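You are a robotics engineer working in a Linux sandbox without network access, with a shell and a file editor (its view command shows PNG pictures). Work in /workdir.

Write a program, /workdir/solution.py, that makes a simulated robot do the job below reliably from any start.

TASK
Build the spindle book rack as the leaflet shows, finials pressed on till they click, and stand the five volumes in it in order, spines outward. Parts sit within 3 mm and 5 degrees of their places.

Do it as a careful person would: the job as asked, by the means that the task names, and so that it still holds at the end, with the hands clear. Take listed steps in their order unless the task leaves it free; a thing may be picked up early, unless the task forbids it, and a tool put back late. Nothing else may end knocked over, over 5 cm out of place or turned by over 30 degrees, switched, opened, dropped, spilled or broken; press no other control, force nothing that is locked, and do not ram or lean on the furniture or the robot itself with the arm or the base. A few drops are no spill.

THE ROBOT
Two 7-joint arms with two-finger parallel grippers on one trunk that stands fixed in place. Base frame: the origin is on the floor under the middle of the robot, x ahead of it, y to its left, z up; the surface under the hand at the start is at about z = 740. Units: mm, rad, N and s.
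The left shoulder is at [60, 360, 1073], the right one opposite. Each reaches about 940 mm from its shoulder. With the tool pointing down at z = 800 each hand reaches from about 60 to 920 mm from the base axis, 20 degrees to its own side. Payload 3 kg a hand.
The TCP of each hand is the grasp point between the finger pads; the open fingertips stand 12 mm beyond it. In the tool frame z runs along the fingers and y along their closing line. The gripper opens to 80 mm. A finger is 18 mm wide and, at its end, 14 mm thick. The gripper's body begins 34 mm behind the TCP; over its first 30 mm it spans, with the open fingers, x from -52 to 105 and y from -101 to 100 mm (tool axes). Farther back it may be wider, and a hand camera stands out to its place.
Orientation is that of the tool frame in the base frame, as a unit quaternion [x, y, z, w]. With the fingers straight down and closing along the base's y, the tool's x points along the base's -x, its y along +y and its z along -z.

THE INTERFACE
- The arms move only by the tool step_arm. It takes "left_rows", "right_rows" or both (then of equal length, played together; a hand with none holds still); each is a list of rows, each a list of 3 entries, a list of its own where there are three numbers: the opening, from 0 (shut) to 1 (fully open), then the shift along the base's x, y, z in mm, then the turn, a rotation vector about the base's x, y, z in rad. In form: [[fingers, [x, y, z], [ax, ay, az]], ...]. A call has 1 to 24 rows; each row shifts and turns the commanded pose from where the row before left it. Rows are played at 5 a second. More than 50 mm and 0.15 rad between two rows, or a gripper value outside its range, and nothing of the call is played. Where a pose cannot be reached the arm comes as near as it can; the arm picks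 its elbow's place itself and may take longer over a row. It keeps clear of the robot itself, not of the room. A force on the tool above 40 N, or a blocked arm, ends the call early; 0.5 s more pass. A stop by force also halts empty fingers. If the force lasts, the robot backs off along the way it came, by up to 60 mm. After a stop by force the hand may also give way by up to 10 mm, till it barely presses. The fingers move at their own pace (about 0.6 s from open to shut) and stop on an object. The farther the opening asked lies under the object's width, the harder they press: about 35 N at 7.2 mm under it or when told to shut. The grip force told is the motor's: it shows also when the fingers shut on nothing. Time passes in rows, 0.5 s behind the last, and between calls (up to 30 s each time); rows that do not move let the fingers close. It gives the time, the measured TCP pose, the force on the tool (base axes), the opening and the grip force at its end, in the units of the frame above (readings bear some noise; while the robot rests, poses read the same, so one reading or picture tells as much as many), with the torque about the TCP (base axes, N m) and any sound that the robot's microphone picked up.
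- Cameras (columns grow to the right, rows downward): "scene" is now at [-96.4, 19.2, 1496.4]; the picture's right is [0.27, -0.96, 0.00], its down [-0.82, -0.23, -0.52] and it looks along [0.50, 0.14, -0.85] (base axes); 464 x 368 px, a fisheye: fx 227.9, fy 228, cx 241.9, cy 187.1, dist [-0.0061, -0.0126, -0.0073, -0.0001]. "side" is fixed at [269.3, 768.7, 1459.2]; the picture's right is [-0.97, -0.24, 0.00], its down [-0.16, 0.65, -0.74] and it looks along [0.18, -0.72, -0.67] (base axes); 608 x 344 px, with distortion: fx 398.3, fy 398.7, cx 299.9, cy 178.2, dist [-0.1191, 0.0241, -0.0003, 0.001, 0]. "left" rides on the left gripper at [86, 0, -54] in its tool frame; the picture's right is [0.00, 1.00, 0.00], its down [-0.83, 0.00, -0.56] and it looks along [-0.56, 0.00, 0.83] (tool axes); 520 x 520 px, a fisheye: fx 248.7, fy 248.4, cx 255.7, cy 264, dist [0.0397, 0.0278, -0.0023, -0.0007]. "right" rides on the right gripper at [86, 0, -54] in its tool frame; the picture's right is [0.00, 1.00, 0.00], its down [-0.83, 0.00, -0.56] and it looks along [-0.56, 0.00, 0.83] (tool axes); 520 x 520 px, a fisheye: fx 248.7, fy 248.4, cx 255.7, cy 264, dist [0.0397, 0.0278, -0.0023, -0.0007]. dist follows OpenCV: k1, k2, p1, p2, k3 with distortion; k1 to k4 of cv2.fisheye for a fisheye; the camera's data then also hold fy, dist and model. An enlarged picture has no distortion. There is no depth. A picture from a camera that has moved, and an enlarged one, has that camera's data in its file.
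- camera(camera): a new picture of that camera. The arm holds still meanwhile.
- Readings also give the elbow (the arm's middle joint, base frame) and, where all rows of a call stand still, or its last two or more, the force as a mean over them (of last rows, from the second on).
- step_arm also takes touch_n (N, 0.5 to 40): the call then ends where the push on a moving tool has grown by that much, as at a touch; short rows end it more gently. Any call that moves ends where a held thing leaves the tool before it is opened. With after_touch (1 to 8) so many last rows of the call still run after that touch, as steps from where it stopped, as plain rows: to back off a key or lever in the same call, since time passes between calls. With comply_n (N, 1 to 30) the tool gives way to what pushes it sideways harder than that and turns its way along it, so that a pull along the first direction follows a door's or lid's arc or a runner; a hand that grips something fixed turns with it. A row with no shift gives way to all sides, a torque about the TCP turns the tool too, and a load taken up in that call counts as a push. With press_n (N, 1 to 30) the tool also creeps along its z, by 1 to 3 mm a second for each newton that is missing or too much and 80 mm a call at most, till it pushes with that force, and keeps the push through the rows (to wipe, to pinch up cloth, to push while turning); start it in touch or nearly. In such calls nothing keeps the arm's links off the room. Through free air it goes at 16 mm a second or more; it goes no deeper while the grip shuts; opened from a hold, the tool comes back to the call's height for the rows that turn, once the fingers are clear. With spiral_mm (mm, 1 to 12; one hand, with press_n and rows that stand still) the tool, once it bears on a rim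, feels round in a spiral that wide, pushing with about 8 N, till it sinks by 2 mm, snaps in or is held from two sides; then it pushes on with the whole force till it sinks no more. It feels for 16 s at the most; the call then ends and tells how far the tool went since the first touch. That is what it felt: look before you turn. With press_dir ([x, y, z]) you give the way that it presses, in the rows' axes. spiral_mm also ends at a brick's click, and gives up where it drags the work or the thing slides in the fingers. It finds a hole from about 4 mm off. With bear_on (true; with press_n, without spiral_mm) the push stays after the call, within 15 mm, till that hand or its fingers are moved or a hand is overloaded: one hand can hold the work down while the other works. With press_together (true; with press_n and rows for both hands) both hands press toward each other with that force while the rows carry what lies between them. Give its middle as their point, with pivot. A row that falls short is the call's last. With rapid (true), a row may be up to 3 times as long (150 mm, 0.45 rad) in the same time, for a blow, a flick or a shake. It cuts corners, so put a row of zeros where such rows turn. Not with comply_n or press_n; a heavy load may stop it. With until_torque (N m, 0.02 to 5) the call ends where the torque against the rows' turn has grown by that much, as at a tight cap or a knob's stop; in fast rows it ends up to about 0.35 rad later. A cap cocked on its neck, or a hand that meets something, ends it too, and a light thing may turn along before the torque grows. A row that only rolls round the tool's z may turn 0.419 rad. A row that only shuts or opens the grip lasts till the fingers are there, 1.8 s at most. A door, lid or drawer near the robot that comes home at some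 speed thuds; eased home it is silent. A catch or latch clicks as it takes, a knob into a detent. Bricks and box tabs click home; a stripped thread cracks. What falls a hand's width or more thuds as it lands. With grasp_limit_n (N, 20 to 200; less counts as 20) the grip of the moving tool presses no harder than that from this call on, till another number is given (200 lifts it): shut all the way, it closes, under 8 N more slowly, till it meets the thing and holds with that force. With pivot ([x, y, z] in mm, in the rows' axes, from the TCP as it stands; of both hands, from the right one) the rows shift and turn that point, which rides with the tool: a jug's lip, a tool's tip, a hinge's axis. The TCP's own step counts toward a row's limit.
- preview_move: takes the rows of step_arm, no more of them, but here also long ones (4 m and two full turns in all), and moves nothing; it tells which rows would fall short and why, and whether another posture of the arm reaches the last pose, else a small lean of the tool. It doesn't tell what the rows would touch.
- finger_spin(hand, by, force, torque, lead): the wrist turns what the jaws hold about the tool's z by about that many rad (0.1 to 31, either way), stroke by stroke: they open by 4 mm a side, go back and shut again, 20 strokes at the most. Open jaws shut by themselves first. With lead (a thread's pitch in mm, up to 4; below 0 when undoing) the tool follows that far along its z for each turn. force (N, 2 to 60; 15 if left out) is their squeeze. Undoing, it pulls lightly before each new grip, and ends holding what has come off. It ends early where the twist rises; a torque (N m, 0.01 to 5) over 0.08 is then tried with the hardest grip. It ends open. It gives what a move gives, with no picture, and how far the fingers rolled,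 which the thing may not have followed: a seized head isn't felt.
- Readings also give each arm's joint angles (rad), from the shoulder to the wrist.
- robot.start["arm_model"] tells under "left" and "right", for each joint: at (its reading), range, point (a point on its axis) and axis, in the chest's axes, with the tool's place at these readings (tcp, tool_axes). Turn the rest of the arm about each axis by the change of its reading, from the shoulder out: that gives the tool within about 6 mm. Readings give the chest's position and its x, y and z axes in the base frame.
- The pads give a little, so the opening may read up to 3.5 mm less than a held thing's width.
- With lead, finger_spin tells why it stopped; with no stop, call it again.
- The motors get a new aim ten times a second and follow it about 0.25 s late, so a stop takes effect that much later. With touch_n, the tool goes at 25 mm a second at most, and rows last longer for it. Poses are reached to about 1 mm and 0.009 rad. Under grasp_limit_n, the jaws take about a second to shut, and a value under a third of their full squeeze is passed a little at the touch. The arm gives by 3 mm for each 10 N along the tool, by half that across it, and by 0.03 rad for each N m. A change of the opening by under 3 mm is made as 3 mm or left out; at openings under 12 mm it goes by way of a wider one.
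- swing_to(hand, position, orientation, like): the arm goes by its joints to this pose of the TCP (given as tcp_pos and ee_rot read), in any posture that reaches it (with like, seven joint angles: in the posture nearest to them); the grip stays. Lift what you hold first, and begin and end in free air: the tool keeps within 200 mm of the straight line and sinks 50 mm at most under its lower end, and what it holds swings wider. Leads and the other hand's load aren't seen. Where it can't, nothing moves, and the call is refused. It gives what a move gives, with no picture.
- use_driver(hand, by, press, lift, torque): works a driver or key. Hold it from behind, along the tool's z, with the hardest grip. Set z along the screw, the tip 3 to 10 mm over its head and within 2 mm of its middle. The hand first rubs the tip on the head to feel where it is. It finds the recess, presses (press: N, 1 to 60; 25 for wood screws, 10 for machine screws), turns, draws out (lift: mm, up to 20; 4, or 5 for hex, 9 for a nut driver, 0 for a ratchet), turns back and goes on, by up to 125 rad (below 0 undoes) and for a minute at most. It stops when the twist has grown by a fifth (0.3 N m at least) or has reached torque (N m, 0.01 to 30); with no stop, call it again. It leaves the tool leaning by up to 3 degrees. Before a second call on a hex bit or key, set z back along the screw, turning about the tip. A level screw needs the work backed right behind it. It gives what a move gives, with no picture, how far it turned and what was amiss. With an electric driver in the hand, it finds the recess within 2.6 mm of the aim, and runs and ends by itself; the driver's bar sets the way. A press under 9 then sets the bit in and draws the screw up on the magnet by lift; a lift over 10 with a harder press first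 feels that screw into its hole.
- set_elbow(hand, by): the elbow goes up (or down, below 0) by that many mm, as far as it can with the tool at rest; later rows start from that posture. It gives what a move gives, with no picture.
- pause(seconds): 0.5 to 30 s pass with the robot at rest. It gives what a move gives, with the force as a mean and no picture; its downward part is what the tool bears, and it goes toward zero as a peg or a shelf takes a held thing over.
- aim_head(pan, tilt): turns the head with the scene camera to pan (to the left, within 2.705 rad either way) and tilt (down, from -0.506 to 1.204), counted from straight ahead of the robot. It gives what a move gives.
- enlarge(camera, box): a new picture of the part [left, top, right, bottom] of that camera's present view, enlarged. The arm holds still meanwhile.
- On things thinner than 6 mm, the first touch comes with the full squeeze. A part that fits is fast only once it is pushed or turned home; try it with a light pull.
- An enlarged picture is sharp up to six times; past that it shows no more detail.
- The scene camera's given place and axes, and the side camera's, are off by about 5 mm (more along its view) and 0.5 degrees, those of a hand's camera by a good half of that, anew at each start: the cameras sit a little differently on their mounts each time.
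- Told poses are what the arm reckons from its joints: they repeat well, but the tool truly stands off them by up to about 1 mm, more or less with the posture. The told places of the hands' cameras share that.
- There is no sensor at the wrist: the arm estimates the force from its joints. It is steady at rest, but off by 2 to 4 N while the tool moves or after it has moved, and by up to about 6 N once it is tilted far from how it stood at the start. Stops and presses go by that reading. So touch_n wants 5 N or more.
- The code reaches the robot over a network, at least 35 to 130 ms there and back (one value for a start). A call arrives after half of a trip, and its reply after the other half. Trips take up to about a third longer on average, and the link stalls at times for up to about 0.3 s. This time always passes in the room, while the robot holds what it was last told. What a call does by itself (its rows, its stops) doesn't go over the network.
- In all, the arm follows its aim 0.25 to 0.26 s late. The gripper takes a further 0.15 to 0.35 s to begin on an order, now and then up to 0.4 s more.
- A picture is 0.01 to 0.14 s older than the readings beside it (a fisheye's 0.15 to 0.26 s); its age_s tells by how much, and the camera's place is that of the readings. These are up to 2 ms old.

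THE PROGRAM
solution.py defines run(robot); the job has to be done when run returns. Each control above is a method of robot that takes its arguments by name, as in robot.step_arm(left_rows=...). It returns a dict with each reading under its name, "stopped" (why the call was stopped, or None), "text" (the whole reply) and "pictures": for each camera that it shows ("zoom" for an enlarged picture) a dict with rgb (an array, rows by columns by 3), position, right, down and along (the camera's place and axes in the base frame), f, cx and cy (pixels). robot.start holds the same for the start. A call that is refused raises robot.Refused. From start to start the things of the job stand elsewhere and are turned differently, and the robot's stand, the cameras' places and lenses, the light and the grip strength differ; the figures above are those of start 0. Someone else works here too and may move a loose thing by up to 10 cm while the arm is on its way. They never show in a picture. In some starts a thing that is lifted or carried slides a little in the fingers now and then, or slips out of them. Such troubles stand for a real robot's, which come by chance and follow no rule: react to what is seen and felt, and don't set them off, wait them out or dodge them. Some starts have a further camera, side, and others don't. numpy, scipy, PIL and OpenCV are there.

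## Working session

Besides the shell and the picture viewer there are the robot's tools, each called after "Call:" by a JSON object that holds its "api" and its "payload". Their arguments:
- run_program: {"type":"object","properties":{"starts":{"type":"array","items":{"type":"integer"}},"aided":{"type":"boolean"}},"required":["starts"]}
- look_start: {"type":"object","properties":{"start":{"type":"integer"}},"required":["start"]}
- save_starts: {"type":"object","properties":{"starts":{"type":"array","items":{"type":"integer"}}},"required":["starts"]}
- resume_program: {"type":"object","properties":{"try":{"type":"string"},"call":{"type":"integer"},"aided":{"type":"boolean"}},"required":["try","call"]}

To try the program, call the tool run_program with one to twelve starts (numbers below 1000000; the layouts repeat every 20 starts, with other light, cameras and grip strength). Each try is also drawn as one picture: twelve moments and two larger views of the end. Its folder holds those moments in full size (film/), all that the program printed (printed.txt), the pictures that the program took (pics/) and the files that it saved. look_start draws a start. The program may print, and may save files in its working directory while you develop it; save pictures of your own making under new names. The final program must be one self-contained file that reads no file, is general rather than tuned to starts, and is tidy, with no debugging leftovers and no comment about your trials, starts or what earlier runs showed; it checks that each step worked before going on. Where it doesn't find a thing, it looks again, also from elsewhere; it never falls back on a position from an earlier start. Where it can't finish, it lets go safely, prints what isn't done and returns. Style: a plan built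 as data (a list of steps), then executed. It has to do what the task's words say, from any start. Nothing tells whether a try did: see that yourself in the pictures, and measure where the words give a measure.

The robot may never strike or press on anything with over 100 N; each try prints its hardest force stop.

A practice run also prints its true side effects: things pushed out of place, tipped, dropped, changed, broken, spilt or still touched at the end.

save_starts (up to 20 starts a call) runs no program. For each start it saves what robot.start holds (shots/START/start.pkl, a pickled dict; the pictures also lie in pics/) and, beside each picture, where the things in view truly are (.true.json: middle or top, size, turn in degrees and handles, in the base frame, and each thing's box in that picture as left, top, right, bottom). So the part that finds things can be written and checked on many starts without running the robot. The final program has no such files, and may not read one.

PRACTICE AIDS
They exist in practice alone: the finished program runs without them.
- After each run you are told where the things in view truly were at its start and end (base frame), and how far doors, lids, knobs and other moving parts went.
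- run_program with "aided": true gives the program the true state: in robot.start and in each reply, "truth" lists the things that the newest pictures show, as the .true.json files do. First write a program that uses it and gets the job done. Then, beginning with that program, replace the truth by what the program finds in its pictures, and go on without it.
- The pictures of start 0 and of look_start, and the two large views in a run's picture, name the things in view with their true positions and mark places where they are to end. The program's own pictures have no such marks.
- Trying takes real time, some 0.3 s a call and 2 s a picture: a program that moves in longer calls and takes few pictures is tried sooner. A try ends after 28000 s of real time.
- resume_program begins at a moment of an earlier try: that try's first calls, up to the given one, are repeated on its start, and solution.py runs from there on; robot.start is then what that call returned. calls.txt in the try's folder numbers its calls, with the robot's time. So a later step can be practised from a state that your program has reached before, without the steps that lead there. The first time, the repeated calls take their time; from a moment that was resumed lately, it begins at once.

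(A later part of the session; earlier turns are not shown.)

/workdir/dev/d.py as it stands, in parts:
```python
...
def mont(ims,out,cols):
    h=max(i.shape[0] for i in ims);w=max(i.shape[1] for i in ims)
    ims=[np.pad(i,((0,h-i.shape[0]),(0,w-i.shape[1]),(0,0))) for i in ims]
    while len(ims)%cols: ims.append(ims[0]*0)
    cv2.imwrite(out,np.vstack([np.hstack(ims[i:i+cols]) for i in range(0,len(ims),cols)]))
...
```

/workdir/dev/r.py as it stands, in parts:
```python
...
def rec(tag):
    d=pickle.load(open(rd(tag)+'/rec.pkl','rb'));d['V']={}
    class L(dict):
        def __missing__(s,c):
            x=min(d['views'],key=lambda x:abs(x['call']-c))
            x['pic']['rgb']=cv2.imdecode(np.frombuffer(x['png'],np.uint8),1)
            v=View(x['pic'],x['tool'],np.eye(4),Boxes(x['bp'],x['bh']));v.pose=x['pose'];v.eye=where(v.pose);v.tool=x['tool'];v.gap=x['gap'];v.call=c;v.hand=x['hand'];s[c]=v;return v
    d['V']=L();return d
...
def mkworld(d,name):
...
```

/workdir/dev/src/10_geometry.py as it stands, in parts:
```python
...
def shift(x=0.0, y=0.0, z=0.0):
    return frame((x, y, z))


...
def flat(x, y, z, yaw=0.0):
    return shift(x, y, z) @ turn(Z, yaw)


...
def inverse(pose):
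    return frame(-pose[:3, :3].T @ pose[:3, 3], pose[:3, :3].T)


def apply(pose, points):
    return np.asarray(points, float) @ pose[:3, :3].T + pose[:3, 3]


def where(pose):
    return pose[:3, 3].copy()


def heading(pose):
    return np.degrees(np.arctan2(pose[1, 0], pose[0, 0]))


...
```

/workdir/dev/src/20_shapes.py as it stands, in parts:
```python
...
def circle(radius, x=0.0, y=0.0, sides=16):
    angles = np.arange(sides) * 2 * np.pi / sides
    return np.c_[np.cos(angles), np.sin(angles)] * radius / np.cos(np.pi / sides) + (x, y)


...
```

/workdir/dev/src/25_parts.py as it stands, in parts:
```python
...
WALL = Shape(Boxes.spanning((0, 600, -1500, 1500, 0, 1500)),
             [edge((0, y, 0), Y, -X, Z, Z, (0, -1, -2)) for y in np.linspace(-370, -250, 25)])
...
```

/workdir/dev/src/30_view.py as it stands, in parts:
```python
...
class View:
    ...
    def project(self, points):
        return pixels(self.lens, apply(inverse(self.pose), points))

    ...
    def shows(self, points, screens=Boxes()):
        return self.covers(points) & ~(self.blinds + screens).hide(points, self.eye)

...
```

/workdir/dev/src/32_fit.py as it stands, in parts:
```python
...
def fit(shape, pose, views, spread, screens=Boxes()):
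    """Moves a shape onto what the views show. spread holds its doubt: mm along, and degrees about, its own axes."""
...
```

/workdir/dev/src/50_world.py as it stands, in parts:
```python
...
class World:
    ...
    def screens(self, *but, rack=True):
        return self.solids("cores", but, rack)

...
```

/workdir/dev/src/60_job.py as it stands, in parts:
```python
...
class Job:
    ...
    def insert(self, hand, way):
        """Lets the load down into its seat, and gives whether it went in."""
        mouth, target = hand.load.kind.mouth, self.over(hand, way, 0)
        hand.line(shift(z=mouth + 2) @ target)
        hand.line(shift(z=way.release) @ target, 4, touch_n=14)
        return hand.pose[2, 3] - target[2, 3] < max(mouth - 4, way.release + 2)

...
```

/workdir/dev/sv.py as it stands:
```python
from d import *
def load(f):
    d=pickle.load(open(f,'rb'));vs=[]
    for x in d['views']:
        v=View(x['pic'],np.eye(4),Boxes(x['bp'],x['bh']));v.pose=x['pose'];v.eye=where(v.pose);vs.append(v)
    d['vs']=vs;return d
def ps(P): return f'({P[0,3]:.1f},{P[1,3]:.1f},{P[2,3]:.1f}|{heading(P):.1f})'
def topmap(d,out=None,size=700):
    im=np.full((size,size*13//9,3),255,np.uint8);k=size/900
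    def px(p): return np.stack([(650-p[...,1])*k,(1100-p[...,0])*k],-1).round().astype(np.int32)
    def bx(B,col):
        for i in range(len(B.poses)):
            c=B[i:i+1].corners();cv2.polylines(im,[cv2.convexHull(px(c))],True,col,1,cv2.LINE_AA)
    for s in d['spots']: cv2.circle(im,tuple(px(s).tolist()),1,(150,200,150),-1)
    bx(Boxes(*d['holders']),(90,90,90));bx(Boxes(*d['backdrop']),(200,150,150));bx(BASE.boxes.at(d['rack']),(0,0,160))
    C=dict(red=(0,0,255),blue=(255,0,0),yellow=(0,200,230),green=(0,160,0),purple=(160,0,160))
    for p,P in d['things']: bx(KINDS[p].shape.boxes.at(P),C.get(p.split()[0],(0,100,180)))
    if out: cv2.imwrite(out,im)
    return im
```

```bash
cd /workdir/dev/src; sed -n 261,500p 60_*; cat 70_*; cd ..; cat dbg.py t_main.py t_go.py build.sh lg.sh sm.sh
```

```text
        start = hand.pose
        hand.line(motion @ start, 8, touch_n=15)
        thing.pose = shift(*where(hand.pose)[:2] - where(start)[:2]) @ thing.pose
        hand.rise(LOOK_RISE)
        self.sight(hand, thing)

    def put_within_reach(self, thing, later, seat):
        """Moves a thing such that, in the later world, it can be taken to this seat; gives whether that was done."""
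        world = self.world
        if not can_take(world, self.hands, thing):
            way = way_to_push(world, self.hands, thing)
            if way.cost < np.inf:
                self.push(thing, way)
        take, leave = detour(world, later, self.hands, thing, seat)
        if take.cost < np.inf:
            self.relocate(thing, take, leave)
        return take.cost < np.inf

    def clear(self, goal):
        """Moves the loose parts that the rack will run into on its way to goal, or hide there."""
        world = self.world
        for thing in 2 * world.lying():
            seat = first_seat(world, thing)
            later = world.before(seat, goal, thing)
            in_path = BASE.boxes.gaps(rack_path(world.rack, goal), thing.kind.shape.boxes.at(thing.pose)).min() < 10
            now, then = (take_costs(some, self.hands, thing, [thing.pose])[0] for some in (world, later))
            if in_path or then >= max(8, now + 2):
                self.put_within_reach(thing, later, seat)

    def make_room(self):
        """Sees to it that the hands will have room at every seat and every loose part."""
        self.empty_hands()
        for _ in range(4):
            goal = roomy_pose(self.world, self.hands)
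            self.clear(goal)
            if distance(goal, self.world.rack) < 1:
                return
            self.draw_rack(goal)

    # ------------------------------------------------------------ fitting the parts

    def fetch(self, seat):
        """Takes a part for this seat, and gives the hand that holds it."""
        world = self.world
        if cheapest(way for hand in self.hands for way in ways_to_seat(world, hand, seat)).cost == np.inf:
            self.make_room()
        things = world.loose(seat.part)
        things = [thing for thing in things if distance(thing.pose, world.rack @ seat.pose) < 30] or things
        if not things:
            raise Trouble(f"no {seat.part} is to be seen")
        way, thing = min(((direct_way(world, self.hands, thing, seat), thing) for thing in things),
                         key=lambda pair: pair[0].cost)
        if way.cost == np.inf:
            thing = next((thing for thing in things if self.put_within_reach(thing, world, seat)), thing)
            way = direct_way(world, self.hands, thing, seat)
        if way.cost == np.inf:
            raise Trouble(f"the {seat.part} cannot be got at")
        self.take(thing, way)
        return way.hand

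    def bring(self, hand, seat):
        """Carries the load to above its seat, and gives the way to let it down."""
        world, thing = self.world, hand.load
        for _ in range(3):
            way = cheapest(ways_to_seat(world, hand, seat, thing, [Grip(inverse(hand.held), hand.width)]))
            if way.cost == np.inf:
                self.empty_hands()
                raise Trouble(f"there is no room for the hand at the {seat.name}")
            way.target = inverse(world.rack) @ way.target
            height = max(CLEAR_HEIGHTS[seat in VOLUME_SEATS] - hand.body().lowest(way.tool), thing.kind.mouth + 25)
            self.travel(hand, shift(z=height) @ way.tool)
            if self.watch_rack(hand):
                return way
        raise Trouble("the rack does not stay in its place")

    def over(self, hand, way, height):
        """The tool's pose that holds the load that far over its seat."""
        return shift(z=height) @ self.world.rack @ way.target @ inverse(hand.held)

    def look_at_mouth(self, hand, way):
        kind = hand.load.kind
        return hand.look(kind.shape.boxes.grown(14).at(self.world.rack @ way.target @ shift(z=kind.mouth)).corners())

    def measure_pin(self, views, seat):
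        """Shifts the rack to where the views show the pin of this finial's seat; gives whether they do."""
        world = self.world
        found = fit(PIN, world.rack @ seat.pose, views, (2.5, 2.5, 1, 0, 0, 0))
        if found.support > GLIMPSED:
            world.move_rack(found.pose @ inverse(seat.pose))
        return found.support > GLIMPSED

    def aim(self, hand, seat, way):
        """Brings the load squarely over the mouth of its seat."""
        world, mouth = self.world, hand.load.kind.mouth
        self.move(hand, self.over(hand, way, mouth + 16))
        views = []
        if seat in FINIAL_SEATS:
            for aside in (-25, 25):
                pose = self.over(hand, way, mouth + 16) @ shift(y=aside)
                if hand.body().gaps(pose, world.obstacles(hand.load))[0] > 6:
                    hand.line(pose)
                    views.append(self.look_at_mouth(hand, way))
            hand.line(self.over(hand, way, mouth + 16))
        for height in (8, 5, 5):
            views.append(self.look_at_mouth(hand, way))
            if not (self.measure_pin(views, seat) if seat in FINIAL_SEATS else self.measure_rack(views[-1:], seat.pose)):
                raise Trouble("the rack is not where it was")
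            error = inverse(world.rack @ way.target) @ hand.load_pose()
            if height == 5 and length(error[:2, 3]) < 0.8 and angle(error, np.eye(4)) < 1.2:
                break
            hand.line(self.over(hand, way, mouth + height))

    def insert(self, hand, way):
        """Lets the load down into its seat, and gives whether it went in."""
        mouth, target = hand.load.kind.mouth, self.over(hand, way, 0)
        hand.line(shift(z=mouth + 2) @ target)
        hand.line(shift(z=way.release) @ target, 4, touch_n=14)
        return hand.pose[2, 3] - target[2, 3] < max(mouth - 4, way.release + 2)

    def shelve(self, hand, way):
        """Lets a volume down into its bay, leaning it so that the finger gets past the volume to its left."""
        place = self.world.rack @ way.target
        hand.line(self.over(hand, way, hand.load.kind.mouth + 2))
        if hand.line(self.over(hand, way, 22), 4, touch_n=10):
            return False
        for lean in (1, 2):
            tool = place @ shift(-0.4 * lean) @ turn(Y, lean) @ inverse(hand.held)
            hand.line(shift(z=20) @ tool)
            hand.line(shift(z=0.5) @ tool, 4, touch_n=8)
            if hand.pose[2, 3] - tool[2, 3] < 5:
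                break
        return True

    def push_on(self, hand, way):
        """Feels a finial onto its pin, along the camera's line of sight, and pushes it home; gives whether it went on."""
        mouth, target = hand.load.kind.mouth, self.over(hand, way, 0)
        sight = unit(np.cross(target[:3, 1], Z))
        for off in (0, 1.3, -1.3, 2.6, -2.6, 3.9, -3.9):
            tool = shift(*off * sight) @ target
            hand.line(shift(z=mouth + 3) @ tool)
            hand.line(tool, 2, touch_n=7)
            if hand.pose[2, 3] - target[2, 3] < 3.2:
                hand.line(shift(z=-11) @ tool, 1.5, touch_n=28)
                return True
            hand.rise(target[2, 3] + mouth + 3 - hand.pose[2, 3])
        return False

    def inspect(self, hand, seat):
        """The pose of the part in this seat, counted from its place; None if it is not seen there."""
        world, thing = self.world, self.world.seated(seat)
        view = hand.look(thing.kind.shape.boxes.grown(25).at(thing.pose).corners())
        self.measure_rack([view], seat.pose)
        if seat in VOLUME_SEATS:
            found = fit(thing.kind.shape, thing.pose, [view], (1.5, 3, 1, 0.5, 1.5, 1), world.screens(thing))
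        else:
            found = refit(thing.kind.shape, thing.pose, [view], (1.5, 3, 3, 3, 3, 1), [shift(z=z) for z in (0, 6, 12)],
                          world.screens(thing))
        return inverse(thing.pose) @ found.pose if found.support > GLIMPSED else None

    def place(self, seat):
        """Puts a part into this seat, and gives whether it is seen to sit right."""
        hand = next((hand for hand in self.hands if hand.load), None) or self.fetch(seat)
        clicks = hand.clicks
        lower = self.push_on if seat in FINIAL_SEATS else self.shelve if seat in VOLUME_SEATS else self.insert
        for _ in range(3):
            way = self.bring(hand, seat)
            self.aim(hand, seat, way)
            if lower(hand, way):
                break
            hand.rise(20)
        else:
            self.empty_hands()
            raise Trouble(f"the {seat.name} does not go in")
        thing = self.let_go(hand)
        thing.seat, thing.pose = seat, self.world.rack @ seat.pose
        return seat.holds(self.inspect(hand, seat)) and (seat not in FINIAL_SEATS or hand.clicks > clicks)

    def press(self, seat):
        """Presses a part home with the shut fingers, and gives how it is then seen or felt to sit."""
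        world, thing = self.world, self.world.seated(seat)
        way = way_to_press(world, self.hands, thing)
        if way.cost == np.inf:
            raise Trouble(f"there is no room to press on the {seat.name}")
        hand, tool = way.hand, inverse(world.rack) @ way.tool
        hand.set_fingers(0)
        self.travel(hand, shift(z=LOOK_RISE) @ way.tool)
        self.watch_rack(hand)
        self.move(hand, shift(z=LOOK_RISE) @ world.rack @ tool)
        self.inspect(hand, seat)
        tool = world.rack @ tool
        hand.line(shift(z=20) @ tool)
        hand.line(shift(z=-14) @ tool, 2, touch_n=32 if seat in FINIAL_SEATS else 12)
        felt = shift(z=hand.pose[2, 3] - tool[2, 3])
        hand.line(shift(z=LOOK_RISE) @ tool)
        seen = self.inspect(hand, seat)
        return felt if seen is None and seat.holds(felt) else seen

    def install(self, seat):
        """Sees to it that this seat has its part, and that the part sits right."""
        world = self.world
        if not world.seated(seat) and self.place(seat):
            return
        thing, error = world.seated(seat), self.press(seat)
        if error is None:
            world.things.remove(thing)
            raise Trouble(f"the {seat.name} is not in its place")
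        if not seat.holds(error):
            thing.seat, thing.pose = None, thing.pose @ error
            raise Trouble(f"the {seat.name} does not sit right")

    def withdraw(self):
        self.empty_hands()
        for hand in self.hands:
            self.park(hand)

    def abandon(self):
        """Puts any load back, or else down on what lies under it, and takes the hands away."""
        with contextlib.suppress(Trouble, self.robot.Refused):
            self.attempt(Job.withdraw)
        for hand in self.hands:
            with contextlib.suppress(Trouble, self.robot.Refused):
                if hand.load:
                    hand.line(shift(z=TABLE - hand.body().lowest(hand.pose)) @ hand.pose, 5, touch_n=6)
                    self.let_go(hand)


# ---------------------------------------------------------------- the plan

PLAN = [
    ("find the parts", Job.survey),
    ("make room for the hands", Job.make_room),
    *[(f"fit {seat.name}", Job.install, seat) for seat in SEATS],
    ("take the hands away", Job.withdraw),
]


def run(robot):
    job = Job(robot)
    for done, (name, *step) in enumerate(PLAN):
        try:
            job.attempt(*step)
        except (Trouble, robot.Refused) as trouble:
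            job.abandon()
            print(f"Could not {name}: {trouble}.")
            print("Not done:", ", ".join(name for name, *_ in PLAN[done:]))
            return
    print("The rack is built and the five volumes stand in it.")

# ---- dev instrumentation
import pickle,time,traceback,sys
np.set_printoptions(precision=1,suppress=True,linewidth=170)
LOG=open('log.txt','w')
def log(*a): print(*a,file=LOG,flush=True)
def ps(P): return f'({P[0,3]:.1f},{P[1,3]:.1f},{P[2,3]:.1f}|{heading(P):.1f})'
def d6(A,B):
    E=inverse(A)@B;return f'd{where(E).round(1).tolist()} r{np.degrees(rotvec(E[:3,:3])).round(1).tolist()}'
NC=[0];TRUTH=[None]
class Spy:
    def __init__(s,r): s.r=r;s.start=r.start;s.Refused=r.Refused
    def __getattr__(s,k):
        f=getattr(s.r,k)
        def g(**kw):
            NC[0]+=1;r=f(**kw)
            if r.get('truth'):TRUTH[0]=r['truth']
            for p in (r.get('pictures') or {}).values(): p['call']=NC[0]
            opts={a:b for a,b in kw.items() if not a.endswith('rows') and a not in('box','camera')}
            if r.get('stopped') or 'heard' in r['text'] or 'press_n' in kw: log(f'   #{NC[0]}',k,opts,'STOP',r.get('stopped'),'SOUND',r.get('heard'),r['text'][r['text'].find('heard'):][:40] if 'heard' in r['text'] else '')
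            return r
        return g

# ---- dev main
import base64,zlib
def dump_state(job):
    W=job.world
    return dict(call=NC[0],rack=W.rack,leaflet=W.leaflet,things=[(t.part,t.pose,SEATS.index(t.seat) if t.seat else None) for t in W.things],spots=W.spots,
      holders=[(b.poses,b.halves) for b in (W.holders.boxes,W.holders.cores)],hedges=W.holders.edges,backdrop=(W.backdrop.poses,W.backdrop.halves),
      hands=[dict(mount=h.mount,width=h.width,opening=h.opening,held=h.held,load=W.things.index(h.load) if h.load else None) for h in job.hands],
      extra={k:v for k,v in W.__dict__.items() if k not in('rack','leaflet','things','spots','holders','backdrop')})
def slim(st):
    st={k:v for k,v in st.items() if k not in('text','truth')};st['pictures']={k:{**p,'rgb':np.zeros_like(p['rgb'])} for k,p in st['pictures'].items()};return st
def restore(job,s):
    W=job.world;W.rack=s['rack'];W.leaflet=s['leaflet'];W.spots=s['spots'];W.backdrop=Boxes(*s['backdrop']);W.__dict__.update(s['extra'])
    W.holders=Shape(Boxes(*s['holders'][0]),s['hedges'],cores=Boxes(*s['holders'][1]))
    W.things=[Thing(p,P,None if k is None else SEATS[k]) for p,P,k in s['things']]
    for h,d in zip(job.hands,s['hands']):
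        h.width=d.get('width',0);h.mount,h.opening,h.held=d['mount'],d['opening'],d['held'];h.load=None if d['load'] is None else W.things[d['load']]
    NC[0]=s['call']
def short(a):
    if isinstance(a,(Hand,Seat)):return a.name
    if isinstance(a,Thing):return a.part+ps(a.pose)
    if isinstance(a,Way):
        if a.hand is None:return 'NOWAY'
        _,yaw,lean=a.hand.kinematics.split(a.tool);return f'Way[{a.hand.name} c{a.cost:.1f} {where(a.tool).round().tolist()} yaw{yaw:.0f} lean{np.degrees(lean).round().tolist()[:2]} rel{a.release}]'
    if isinstance(a,np.ndarray) and a.shape==(4,4):return ps(a)
    if isinstance(a,Match):return f'M{ps(a.pose)} s{a.support:.2f}'
    if isinstance(a,(float,np.floating)):return f'{a:.2f}'
    if isinstance(a,(int,str,bool,np.bool_)) or a is None:return str(a)
    if isinstance(a,tuple):return '('+','.join(map(short,a))+')'
    return '.'
DEPTH=[0];VS=[];FITS=[];STATES=[]
def trace(owner,name,after=None):
    f=getattr(owner,name) if owner else globals()[name]
    def g(*a,**k):
        log(' '*DEPTH[0]+f'#{NC[0]} {name}',*[short(x) for x in a if short(x)!='.']);DEPTH[0]+=1;t=time.process_time()
        try: r=f(*a,**k)
        except Trouble as e: log(' '*DEPTH[0]+f'!! {e}');raise
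        finally: DEPTH[0]-=1
        t=time.process_time()-t
        if r is not None or after: log(' '*DEPTH[0]+f' ->',short(r),after(r,*a) if after else '',f'({t:.0f}s)' if t>3 and not owner else '')
        return r
    setattr(owner,name,g) if owner else globals().__setitem__(name,g)
def instrument():
    _look=Hand.look
    def look(self,points=None):
        v=_look(self,points);VS.append(dict(pic={**v.lens,'rgb':None},pose=v.pose,bp=v.blinds.poses,bh=v.blinds.halves,call=v.call,tool=v.tool,gap=self.gap,hand=self.name,png=cv2.imencode('.jpg',v.lens['rgb'],[1,97])[1].tobytes()));return v
    Hand.look=look
    _play=Hand.play
    def play(self,poses,**o):
        a0=self.angles;r=_play(self,poses,**o)
        if poses and not r and (distance(self.pose,poses[-1])>4 or angle(self.pose,poses[-1])>2.5) and not o:
            log(f'   #{NC[0]} OFF',self.name,d6(poses[-1],self.pose),'q',[round(float(x),2) for x in self.angles],'plan',[round(float(x),2) for x in self.kinematics.solve(poses[-1])[0][0]],self.reply['text'][:150].replace('\n',' '))
        return r
    Hand.play=play
    def wrapq(n):
        f=getattr(Hand,n)
        def g(self):
            a=self.angles;P=self.pose;f(self);log(f'   #{NC[0]} {n}',self.name,ps(P),'q',a.round(1).tolist()[:3],'->',self.angles.round(1).tolist()[:3],'plan',self.posture().round(1).tolist()[:3],f'{distance(P,self.pose):.1f}')
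        setattr(Hand,n,g)
    wrapq('lift_elbow');wrapq('swing_back')
    _vi=View.__init__
    def vi(self,*a):_vi(self,*a);self.call=NC[0]
    View.__init__=vi
    _fit=fit;_best=best
    def fit2(shape,pose,views,spread,screens=Boxes()):
        m=_fit(shape,pose,views,spread,screens);m.rec=(shape,pose,views,screens)
        if sys._getframe(1).f_code.co_name not in('<genexpr>','<listcomp>','measure_load','refit'): note(m,sys._getframe(1).f_code.co_name)
        return m
    def best2(ms):
        m=_best(ms)
        if hasattr(m,'rec'):note(m,sys._getframe(1).f_code.co_name)
        return m
    def note(m,who):
        shape,pose,views,screens=m.rec
        if len(views)<3 or who=='measure_pin': log(' '*DEPTH[0]+f'{who[-7:]} @{views[-1].call} s{m.support:.2f}',d6(pose,m.pose))
        v=views[-1];e=moved(shape.outline(apply(inverse(m.pose),v.eye)),m.pose);e=e[v.covers(e[:,0])&~(v.blinds+screens).hide(e[:,0],v.eye)]
        FITS.append((v.call,who,m.support,v.project(e[:,0]).astype(np.float32),e[:,5].any(1)))
    _mr=match_resting
    def match_resting2(shape,pose,views,screens):
        m=_mr(shape,pose,views,screens);m.rec=(shape,pose,views,screens);note(m,'resting');return m
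    globals()['match_resting']=match_resting2
    _rf=refit
    def refit2(shape,pose,views,spread,starts,screens=Boxes()):
        m=_rf(shape,pose,views,spread,starts,screens)
        if sys._getframe(1).f_code.co_name!='measure_load':m.rec=(shape,pose,views,screens);note(m,'inspect')
        return m
    globals()['refit']=refit2
    globals()['fit']=fit2;globals()['best']=best2
    def tdiff(name,shape,P):
        c=(shape.boxes.at(P).corners().max(0)+shape.boxes.at(P).corners().min(0))/2
        ts=[t for t in TRUTH[0] or [] if t['name']==name]
        if not ts:return ''
        t=min(ts,key=lambda t:length(t['centre']-c))
        return f"T{(t['centre']-c).round(1).tolist()} y{wrap(t['yaw']-heading(P),90):.0f} t{t['tilt']}"
    def after(owner,name,g):
        f=getattr(owner,name)
        def h(*a,**k):
            r=f(*a,**k);x=g(*a)
            if x:LOG.seek(LOG.tell()-1);log('',x)
            return r
        setattr(owner,name,h)
    _ml=Hand.measure_load
    def ml(h,v):
        old=h.held;_ml(h,v);shape=h.load.kind.shape
        m=_fit(shape,h.load_pose(),[v],(.01,)*6);m.rec=(shape,h.pose@old,[v],Boxes());note(m,'load')
    Hand.measure_load=ml
    after(Hand,'measure_load',lambda h,*a:tdiff(h.load.part,h.load.kind.shape,h.load_pose()))
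    after(Job,'measure_rack',lambda j,*a:tdiff('rack base',BASE,j.world.rack))
    after(Job,'inspect',lambda j,h,seat:tdiff(seat.part,KINDS[seat.part].shape,j.world.rack@seat.pose))
    for n in TRACED:
        if hasattr(Job,n):trace(Job,n,(lambda r,job,hand,*a:f'F{hand.force.round(1).tolist()} gap{hand.gap}') if n in('insert','shelve','push_on') else (lambda r,job,th,way,*a:f'gap{way.hand.gap}') if n=='grasp' else None)
        elif n in globals():trace(None,n)
TRACED='press shelve set_down push_on survey draw_rack make_room install relocate grasp bring aim insert inspect watch_rack roomy_pose detour press_home recover look_round check slide push tamp'.split()
def begin(robot):
    instrument();spy=Spy(robot);R=globals().get('RESUME')
    if R:
        R=pickle.loads(zlib.decompress(base64.b64decode(R)));now=spy.start;spy.start=R['start']
    job=Job(spy)
    if R:
        restore(job,R['state'])
        for h in job.hands:h.read(now)
    return job
def mark(job,name):
    if job.world.rack is not None: STATES.append((name,dump_state(job)))
def finish(job):
    mark(job,'end')
    vs=VS
    pickle.dump(dict(views=vs,fits=FITS,states=STATES,start=slim(job.robot.start)),open('rec.pkl','wb'))
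def verdict(job):
    T=job.robot.camera(camera='scene').get('truth') or [];b=[t for t in T if t['name']=='rack base']
    if not b:return
    B=flat(*b[0]['centre'][:2],TABLE,heading(job.world.rack)+wrap(b[0]['yaw']-heading(job.world.rack),180));out=[]
    for s in SEATS:
        c=apply(B@s.pose,KINDS[s.part].shape.boxes.middle())+(B[:3,1]*-.7 if s in VOLUME_SEATS else 0);ts=[t for t in T if t['name']==s.part]
        if ts:
            t=min(ts,key=lambda t:length(t['centre']-c));e=length(t['centre']-c)
            if e>2.2 or t['tilt']>2:out.append(f"{s.name}:{(B[:3,:3].T@(t['centre']-c)).round(1).tolist()}t{t['tilt']}")
    import resource
    print('off:',*out[:4],len(out),'clicks',sum(h.clicks for h in job.hands),resource.getrusage(0).ru_maxrss//1024,'MB')
TRIES=5
def run(robot):
    job=begin(robot);t=time.time()
    steps=[('survey',Job.survey),('room',Job.make_room)]+[(s.name,Job.install,s) for s in SEATS]+[('withdraw',Job.withdraw)]
    try:
        for name,*f in steps:
            if name==globals().get('UNTIL'):break
            if globals().get('FROM') and name!=FROM and not STATES: continue
            mark(job,name);job.attempt(*f)
    except Exception: log(traceback.format_exc());print(name,traceback.format_exc().split('\n')[-2][-70:])
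    finish(job);verdict(job)
#!/bin/bash
# build.sh [tail files]: sources + optional dev tail -> solution.py
cd /workdir; cat dev/src/*.py "$@" > solution.py; python3 -m py_compile solution.py && wc -l solution.py
#!/bin/bash
# lg.sh RUN FROMPATTERN [lines] : condensed log
sed -n "/$2/,\$p" /workdir/runs/$1*/log.txt | grep -v -E 'watch_rack|-> True| aim | insert | bring | inspect [lr]' | sed 's/; the commanded pose.*SOUND/ SOUND/; s/the force on the tool changed by as much as was asked/TOUCH/' | head -${3:-60} | cut -c1-${4:-160}
#!/bin/bash
# sm.sh RUN : troubles and stops with the step they came in
for d in /workdir/runs/$1*; do echo "== $(basename $d) $(tail -1 $d/printed.txt | cut -c1-80)"; awk '/^#[0-9]+ [a-z_]+/{step=$0} /!!/{m=$0; sub(/^ */,"",m); if(m!=last||step!=ls)print substr(step,1,40) " | " substr(m,1,120); last=m; ls=step}' $d/log.txt | head -${2:-12}; done
```

```bash
cd /workdir/dev; cat r.py dry2.sh ed.py; cat dry.py | head -120; ls ../runs | tail -50 | tr '\n' ' '; ls ../tmp | head -80 | tr '\n' ' '
```

```text
from sv import *
import os
def rd(tag):
    g=sorted(glob.glob(f'/workdir/runs/{tag}*'));return g[-1]
def rec(tag):
    d=pickle.load(open(rd(tag)+'/rec.pkl','rb'));d['V']={}
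    class L(dict):
        def __missing__(s,c):
            x=min(d['views'],key=lambda x:abs(x['call']-c))
            x['pic']['rgb']=cv2.imdecode(np.frombuffer(x['png'],np.uint8),1)
            v=View(x['pic'],x['tool'],np.eye(4),Boxes(x['bp'],x['bh']));v.pose=x['pose'];v.eye=where(v.pose);v.tool=x['tool'];v.gap=x['gap'];v.call=c;v.hand=x['hand'];s[c]=v;return v
    d['V']=L();return d
def overlay(d,c,gain=1.4,dots=True):
    im=np.clip(d['V'][c].lens['rgb'][:,:,::-1]*float(gain),0,255).astype(np.uint8).copy();k=0
    for call,who,s,pts,known in d['fits']:
        if call==c:
            col=[(0,255,0),(255,0,255),(0,255,255)][k%3];k+=1
            if dots:
                for p,kn in zip(pts,known): cv2.circle(im,tuple((p*8).round().astype(int).tolist()),8,col if kn else(255,255,0),-1,cv2.LINE_AA,3)
            cv2.putText(im,f'{who} {s:.2f}',(4,16+16*k),0,.5,col)
    cv2.putText(im,f'#{c}',(4,16),0,.55,(255,255,255),2);return im
def mkworld(d,name):
    s=[s for n,s in d['states'] if n==name][-1] if isinstance(name,str) else d['states'][name][1]
    class R:start=d['start']
    W=World();hands=[Hand(R,'right'),Hand(R,'left')]
    W.rack=s['rack'];W.leaflet=s['leaflet'];W.spots=s['spots'];W.backdrop=Boxes(*s['backdrop']);W.__dict__.update(s['extra'])
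    W.holders=Shape(Boxes(*s['holders'][0]),s['hedges'],cores=Boxes(*s['holders'][1]))
    W.things=[Thing(p,P,None if k is None else SEATS[k]) for p,P,k in s['things']]
    for h,x in zip(hands,s['hands']): h.mount=x.get('mount',h.mount)
    return W,hands
def wmap(W,size=500): return topmap(dict(spots=W.spots,holders=(W.holders.boxes.poses,W.holders.boxes.halves),backdrop=(W.backdrop.poses,W.backdrop.halves),rack=W.rack,things=[(t.part,t.pose) for t in W.things]),size=size)
if __name__=='__main__':
    ims=[]
    for a in sys.argv[1:]:
        if '_' in a: d=rec(a)
        elif a.startswith('map'): ims.append(cv2.resize(wmap(mkworld(d,int(a[3:] or -1))[0],720),(520,360),interpolation=cv2.INTER_AREA))
        elif a.endswith('n'): ims.append(overlay(d,int(a[:-1]),dots=False))
        else: ims.append(overlay(d,int(a)))
    mont(ims,'/workdir/tmp/o.png',min(len(ims),3))
#!/bin/bash
cd /workdir/dev;export OMP_NUM_THREADS=1 OPENBLAS_NUM_THREADS=1
echo "$@" | xargs -n 3 -P 2 python3 dry.py 2>&1 | sort -V | cut -c1-${COLS:-250}
def sub(p,a,b,n=1):
    import glob
    p=p if '/' in p else glob.glob(f'/workdir/dev/src/{p}*')[0]
    s=open(p).read();assert s.count(a)>=1,(p,a);open(p,'w').write(s.replace(a,b) if n==0 else s.replace(a,b,n))
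def between(p,a,b,new):
    import glob
    p=p if '/' in p else glob.glob(f'/workdir/dev/src/{p}*')[0]
    s=open(p).read();i=s.index(a);j=s.index(b,i) if b else len(s);open(p,'w').write(s[:i]+new+s[j:])
# dry run of the planner: python3 dry.py SPEC... (layout number, or 'gN' generated, or a run tag)
import time,traceback
from w import *
from sv import ps
from r import rec,mkworld,wmap
class Fake:
    class Refused(Exception):pass
    def __init__(s,start):
        s.start=start;s.P={};s.gap={'left':80.,'right':80.};s.job=None;s.notes=[];s.rows=0
    def reply(s,**k):
        r=dict(stopped=None,text='',**k)
        for n,P in s.P.items(): r.update({n+'_tcp_pos':where(P),n+'_ee_rot':Rotation.from_matrix(P[:3,:3]).as_quat(),n+'_finger_gap':s.gap[n],n+'_contact_force':[0,0,0],n+'_joint angles':np.zeros(7)})
        return r
    def preview_move(s,**k): return dict(text='')
    def pause(s,**k): return s.reply()
    def step_arm(s,left_rows=None,right_rows=None,**o):
        n='left' if left_rows else 'right';rows=left_rows or right_rows;h=s.job.hands[n=='left'];W=s.job.world;Ps=[]
        for f,d,r in rows:
            if length(np.array(d))>50 or length(np.array(r))>.15: raise s.Refused('row too long')
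            P=s.P[n];s.P[n]=frame(where(P)+d,spin(r)@P[:3,:3]);Ps.append(s.P[n]);s.rows+=1
        if f==0 and s.gap[n]!=0 and not h.load:
            near=[t for t in W.things if t.kind.shape.boxes.at(t.pose).distances(where(s.P[n])).min()<6];s.gap[n]=h.width if near else 0
        elif f>0: s.gap[n]=f*80
        if o.get('touch_n')==28:s.P[n]=shift(z=11)@s.P[n]
        Ps=np.array(Ps);who=[x.name for x in traceback.extract_stack() if x.name in('push_on','press','draw_rack','shelve','push')]
        sp=h.kinematics.solve(Ps)[1].min()
        if sp<0: s.notes.append(f'REACH {n} {ps(Ps[-1])} {who}')
        if not who and not o.get('touch_n',99)<9:
            near=[t for t in W.things if t is h.load or t.kind.shape.boxes.at(t.pose).distances(Ps[:,:3,3]).min()<(20 if t.part=='finial' and not t.seat else 8) or t.seat in VOLUME_SEATS and Ps[:,2,3].min()>910]
            g=(PALM+fingers(s.gap[n])).gaps(Ps,W.obstacles(*near)).min()
            if g<-0.5: s.notes.append(f'HIT {g:.0f} {n} {ps(Ps[-1])} {[x.name for x in traceback.extract_stack()][-6:-2]}')
        return s.reply(heard='snap' if o.get('touch_n')==28 else None)
Hand.strays=lambda s:False
Hand.look=lambda s,p=None:None
class Dry(Job):
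    last='REFUSED'
    def sight(s,h,t):pass
    def measure_rack(s,*a,**k):return True
    def watch_rack(s,h):return True
    def measure_pin(s,*a):return True
    def inspect(s,*a):return np.eye(4)
    def look_round(s):pass
    def recover(s):
        s.robot.notes.append('trouble: '+s.last);Job.recover(s)
    def push(s,t,w):
        s.robot.notes.append('~PUSH-'+t.part[:5]);Job.push(s,t,w)
    def relocate(s,t,a,b):
        s.robot.notes.append('~'+t.part[:5]);Job.relocate(s,t,a,b)
_T=Trouble.__init__
def gen(k):
    rng=np.random.default_rng(k);W,hands=world(k%20 if k%20!=17 else 16);lx,ly,_=where(W.leaflet)
    W.things=[t for t in W.things if 'rail' not in t.part and t.part!='finial']
    if rng.random()<.15:W.rack=W.rack@turn(Z,180)
    for p in['long rail']+['short rail']*2+['finial']*4: add(W,p,rng)
    return W,hands
def add(W,p,rng):
    lx,ly,_=where(W.leaflet);K=KINDS[p]
    while 1:
        yaw=rng.uniform(0,360) if p=='finial' or p=='short rail' and rng.random()<.3 else 90+rng.normal(0,7)+180*rng.integers(2)
        P=flat(lx+rng.uniform(-375,50),ly+rng.uniform(-450,190),740,yaw)@K.rest;c=K.shape.boxes.at(P).corners()
        if K.shape.boxes.gaps(P,W.obstacles())[0]>10 and c[:,0].min()>lx-395 and c[:,0].max()<lx+65: W.things.append(Thing(p,P));return
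def make(spec):
    if spec[0]=='g':return gen(int(spec[1:]))+(WS[0]['start'],)
    if '_' in spec: d=rec(spec);return mkworld(d,0)+(d['start'],)
    n=int(spec);W,hands=world(n)
    if n==17: W.leaflet=W.leaflet@shift(50);W.backdrop=W.backdrop.at(shift(50));W.spots=W.spots+(50,0)
    rng=np.random.default_rng(n)
    while W.missing('finial')>0:add(W,'finial',rng)
    return W,hands,WS[n]['start']
def dry(spec):
    W,hands,start=make(spec);R=Fake(start);job=R.job=Dry(R);job.world=W;r0=W.rack;t=time.time();im0=wmap(W,400)
    if spec[0]=='g' or '_' not in spec:
        lx,ly,_=where(W.leaflet);W.spots=np.array([(x,y) for x in np.arange(lx-360,lx+60,30) for y in np.arange(-670,ly+200,30)])
    for h in job.hands: h.pose=R.P[h.name]=h.home
    def ti(s,m):job.last=m;_T(s,m)
    Trouble.__init__=ti;res='ok'
    for name,step,*a in PLAN[1:]:
        if step.__name__=='check':continue
        try: job.attempt(getattr(Dry,step.__name__),*a)
        except (Trouble,R.Refused) as e: res=f'FAIL {name}: {e}';break
    notes=[n for k,n in enumerate(R.notes) if n not in R.notes[:k] or n[0]=='~']
    print(spec,res,f'{time.time()-t:.0f}s drawn {distance(r0,W.rack):.0f}',' '.join(n for n in notes if n[0]=='~'),*[n for n in notes if n[0]!='~'][:4],flush=True)
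    cv2.imwrite(f'/workdir/tmp/dry_{spec}.png',np.hstack([im0,wmap(W,400)]));return job
if __name__=='__main__':
    for s in sys.argv[1:]:dry(s)
015_start42 016_start42 017_start42 018_start41 018_start44 018_start51 019_start44 020_start44 021_start44 022_start44 023_start44 024_start44 025_start44 026_start44 027_start44 028_start44 029_start44 030_start44 031_start44 032_start44 033_start44 034_start44 035_start44 036_start0 037_start100 037_start101 037_start102 037_start103 038_start101 039_start104 039_start105 039_start106 039_start107 039_start108 039_start109 039_start110 039_start111 040_start112 040_start113 040_start114 040_start115 040_start116 040_start117 040_start118 040_start119 041_start124 041_start129 041_start132 041_start135 041_start136 a.png a.txt b.png b.txt c.py cal.pkl dryA.txt dry_0.png dry_039_start106.png dry_040_start112.png dry_040_start113.png dry_040_start114.png dry_040_start115.png dry_040_start116.png dry_040_start118.png dry_1.png dry_10.png dry_11.png dry_12.png dry_13.png dry_14.png dry_15.png dry_16.png dry_17.png dry_18.png dry_19.png dry_2.png dry_3.png dry_4.png dry_5.png dry_6.png dry_7.png dry_8.png dry_9.png dry_g0.png dry_g1.png dry_g10.png dry_g11.png dry_g12.png dry_g13.png dry_g14.png dry_g15.png dry_g16.png dry_g17.png dry_g18.png dry_g19.png dry_g2.png dry_g20.png dry_g21.png dry_g22.png dry_g23.png dry_g24.png dry_g25.png dry_g26.png dry_g27.png dry_g28.png dry_g29.png dry_g3.png dry_g4.png dry_g5.png dry_g6.png dry_g7.png dry_g8.png dry_g9.png f1.py f2.py f3.py f4.py f5.py f6.py f7.py l1.py l2.py mont.py o.png o1.png o2.png p1.py s1.py src_bak1 
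```

```bash
cd /workdir/dev; cat sv.py | head -40; cat ../tmp/l2.py; grep -n "find_backdrop\|drop" ../runs/041_start136/log.txt | head; cat > ../tmp/w1.py <<'E'
import sys;sys.path.insert(0,'/workdir/dev')
from r import *
for tag in sys.argv[1:]:
    d=rec(tag);W,h=mkworld(d,0);c0=d['states'][0][1]['call']
    vs=[v for v in d['views'] if v['call']<=c0 and v['pic'].get('model')=='fisheye']
    R=[d['V'][v['call']] for v in vs if v['hand']=='right'][-6:];L=[d['V'][v['call']] for v in vs if v['hand']=='left'][-4:]
    views=R[:3]+L[:2];out=[]
    for z in (740,737,734):
        m=fit(WALL,flat(*where(W.leaflet)[:2],z,heading(W.leaflet))@shift(99),views,(6,0,0,0,0,0),W.screens())
        out.append(f'z{z}: {(inverse(W.leaflet)@m.pose)[0,3]:.1f} s{m.support:.2f}')
    print(tag,ps(W.leaflet),'used',round((inverse(W.leaflet)@W.backdrop.poses[1])[0,3]-300,1),*out)
E
python3 ../tmp/w1.py 041_start136 041_start132 041_start129 041_start124 041_start135 040_start118 039_start108
```

```text
from d import *
def load(f):
    d=pickle.load(open(f,'rb'));vs=[]
    for x in d['views']:
        v=View(x['pic'],np.eye(4),Boxes(x['bp'],x['bh']));v.pose=x['pose'];v.eye=where(v.pose);vs.append(v)
    d['vs']=vs;return d
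def ps(P): return f'({P[0,3]:.1f},{P[1,3]:.1f},{P[2,3]:.1f}|{heading(P):.1f})'
def topmap(d,out=None,size=700):
    im=np.full((size,size*13//9,3),255,np.uint8);k=size/900
    def px(p): return np.stack([(650-p[...,1])*k,(1100-p[...,0])*k],-1).round().astype(np.int32)
    def bx(B,col):
        for i in range(len(B.poses)):
            c=B[i:i+1].corners();cv2.polylines(im,[cv2.convexHull(px(c))],True,col,1,cv2.LINE_AA)
    for s in d['spots']: cv2.circle(im,tuple(px(s).tolist()),1,(150,200,150),-1)
    bx(Boxes(*d['holders']),(90,90,90));bx(Boxes(*d['backdrop']),(200,150,150));bx(BASE.boxes.at(d['rack']),(0,0,160))
    C=dict(red=(0,0,255),blue=(255,0,0),yellow=(0,200,230),green=(0,160,0),purple=(160,0,160))
    for p,P in d['things']: bx(KINDS[p].shape.boxes.at(P),C.get(p.split()[0],(0,100,180)))
    if out: cv2.imwrite(out,im)
    return im
import sys,time;sys.path.insert(0,'/workdir/dev')
from d import *
CAL=pickle.load(open('tmp/cal.pkl','rb'));ims=[]
for d in datasets():
  if d['n']==21:
    for x in [x for x in d['data'] if x['tag']=='leaflet'][1::2]:
        ims.append(ortho(V(x,CAL[21,x['hand']]),flat(631.9,18,740,.6)@turn(Y,10.8)@frame((0,0,50),np.array([-Y,Z,-X]).T),460,130,.31,20,1.5))
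mont(ims,'tmp/a.png',1)
10: ackdrop @30 s0.87 d[14.2, 0.4, 0.0] r[0.0, 0.0, 1.2]
041_start136 (833.2,-31.0,737.1|0.5) used 98.7 z740: 97.1 s0.50 z737: 100.4 s0.49 z734: 103.7 s0.49
041_start132 (780.9,68.9,739.1|0.5) used 99.4 z740: 99.3 s0.46 z737: 102.5 s0.44 z734: 105.4 s0.43
041_start129 (683.8,121.4,737.7|0.8) used 95.1 z740: 93.0 s0.44 z737: 96.5 s0.43 z734: 99.6 s0.42
041_start124 (631.7,18.7,737.5|0.6) used 98.0 z740: 95.8 s0.52 z737: 98.8 s0.51 z734: 101.7 s0.49
041_start135 (832.8,169.2,736.5|0.3) used 98.2 z740: 94.6 s0.55 z737: 97.7 s0.53 z734: 100.9 s0.51
040_start118 (783.3,10.7,737.3|0.6) used 97.1 z740: 96.3 s0.48 z737: 99.6 s0.45 z734: 102.7 s0.45
039_start108 (830.4,32.5,737.9|0.1) used 101.5 z740: 101.9 s0.44 z737: 105.2 s0.45 z734: 108.3 s0.45
```

```bash
cd /workdir/dev; cat > ../tmp/w2.py <<'E'
import sys;sys.path.insert(0,'/workdir/dev')
from r import *
d=rec(sys.argv[1]);W,h=mkworld(d,0);c0=d['states'][0][1]['call']
vs=[v for v in d['views'] if v['call']<=c0 and v['pic'].get('model')=='fisheye']
R=[d['V'][v['call']] for v in vs if v['hand']=='right'][-6:];L=[d['V'][v['call']] for v in vs if v['hand']=='left'][-4:]
ims=[]
P=flat(*where(W.leaflet)[:2],740,heading(W.leaflet))@shift(99)
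for v in R[:4]+L[:2]:
    im=np.clip(v.lens['rgb'][:,:,::-1]*1.2,0,255).astype(np.uint8).copy()
    pts=apply(P,[(0,y,0) for y in np.linspace(-370,-250,7)]);ok=v.shows(pts,W.screens())
    for p,o in zip(v.project(pts),ok): cv2.circle(im,tuple((p*8).round().astype(int).tolist()),8,(0,255,0) if o else (0,0,255),-1,cv2.LINE_AA,3)
    m=fit(WALL,P,[v],(6,0,0,0,0,0),W.screens());print(round((inverse(P)@m.pose)[0,3],1),round(m.support,2),ok.sum())
    ims.append(im)
mont(ims,'/workdir/tmp/o.png',3)
E
python3 ../tmp/w2.py 041_start136
```

```text
0.4 0.4 7
-3.9 0.5 2
-2.5 0.62 7
-3.1 0.72 7
-1.3 0.5 7
-1.8 0.48 6
```

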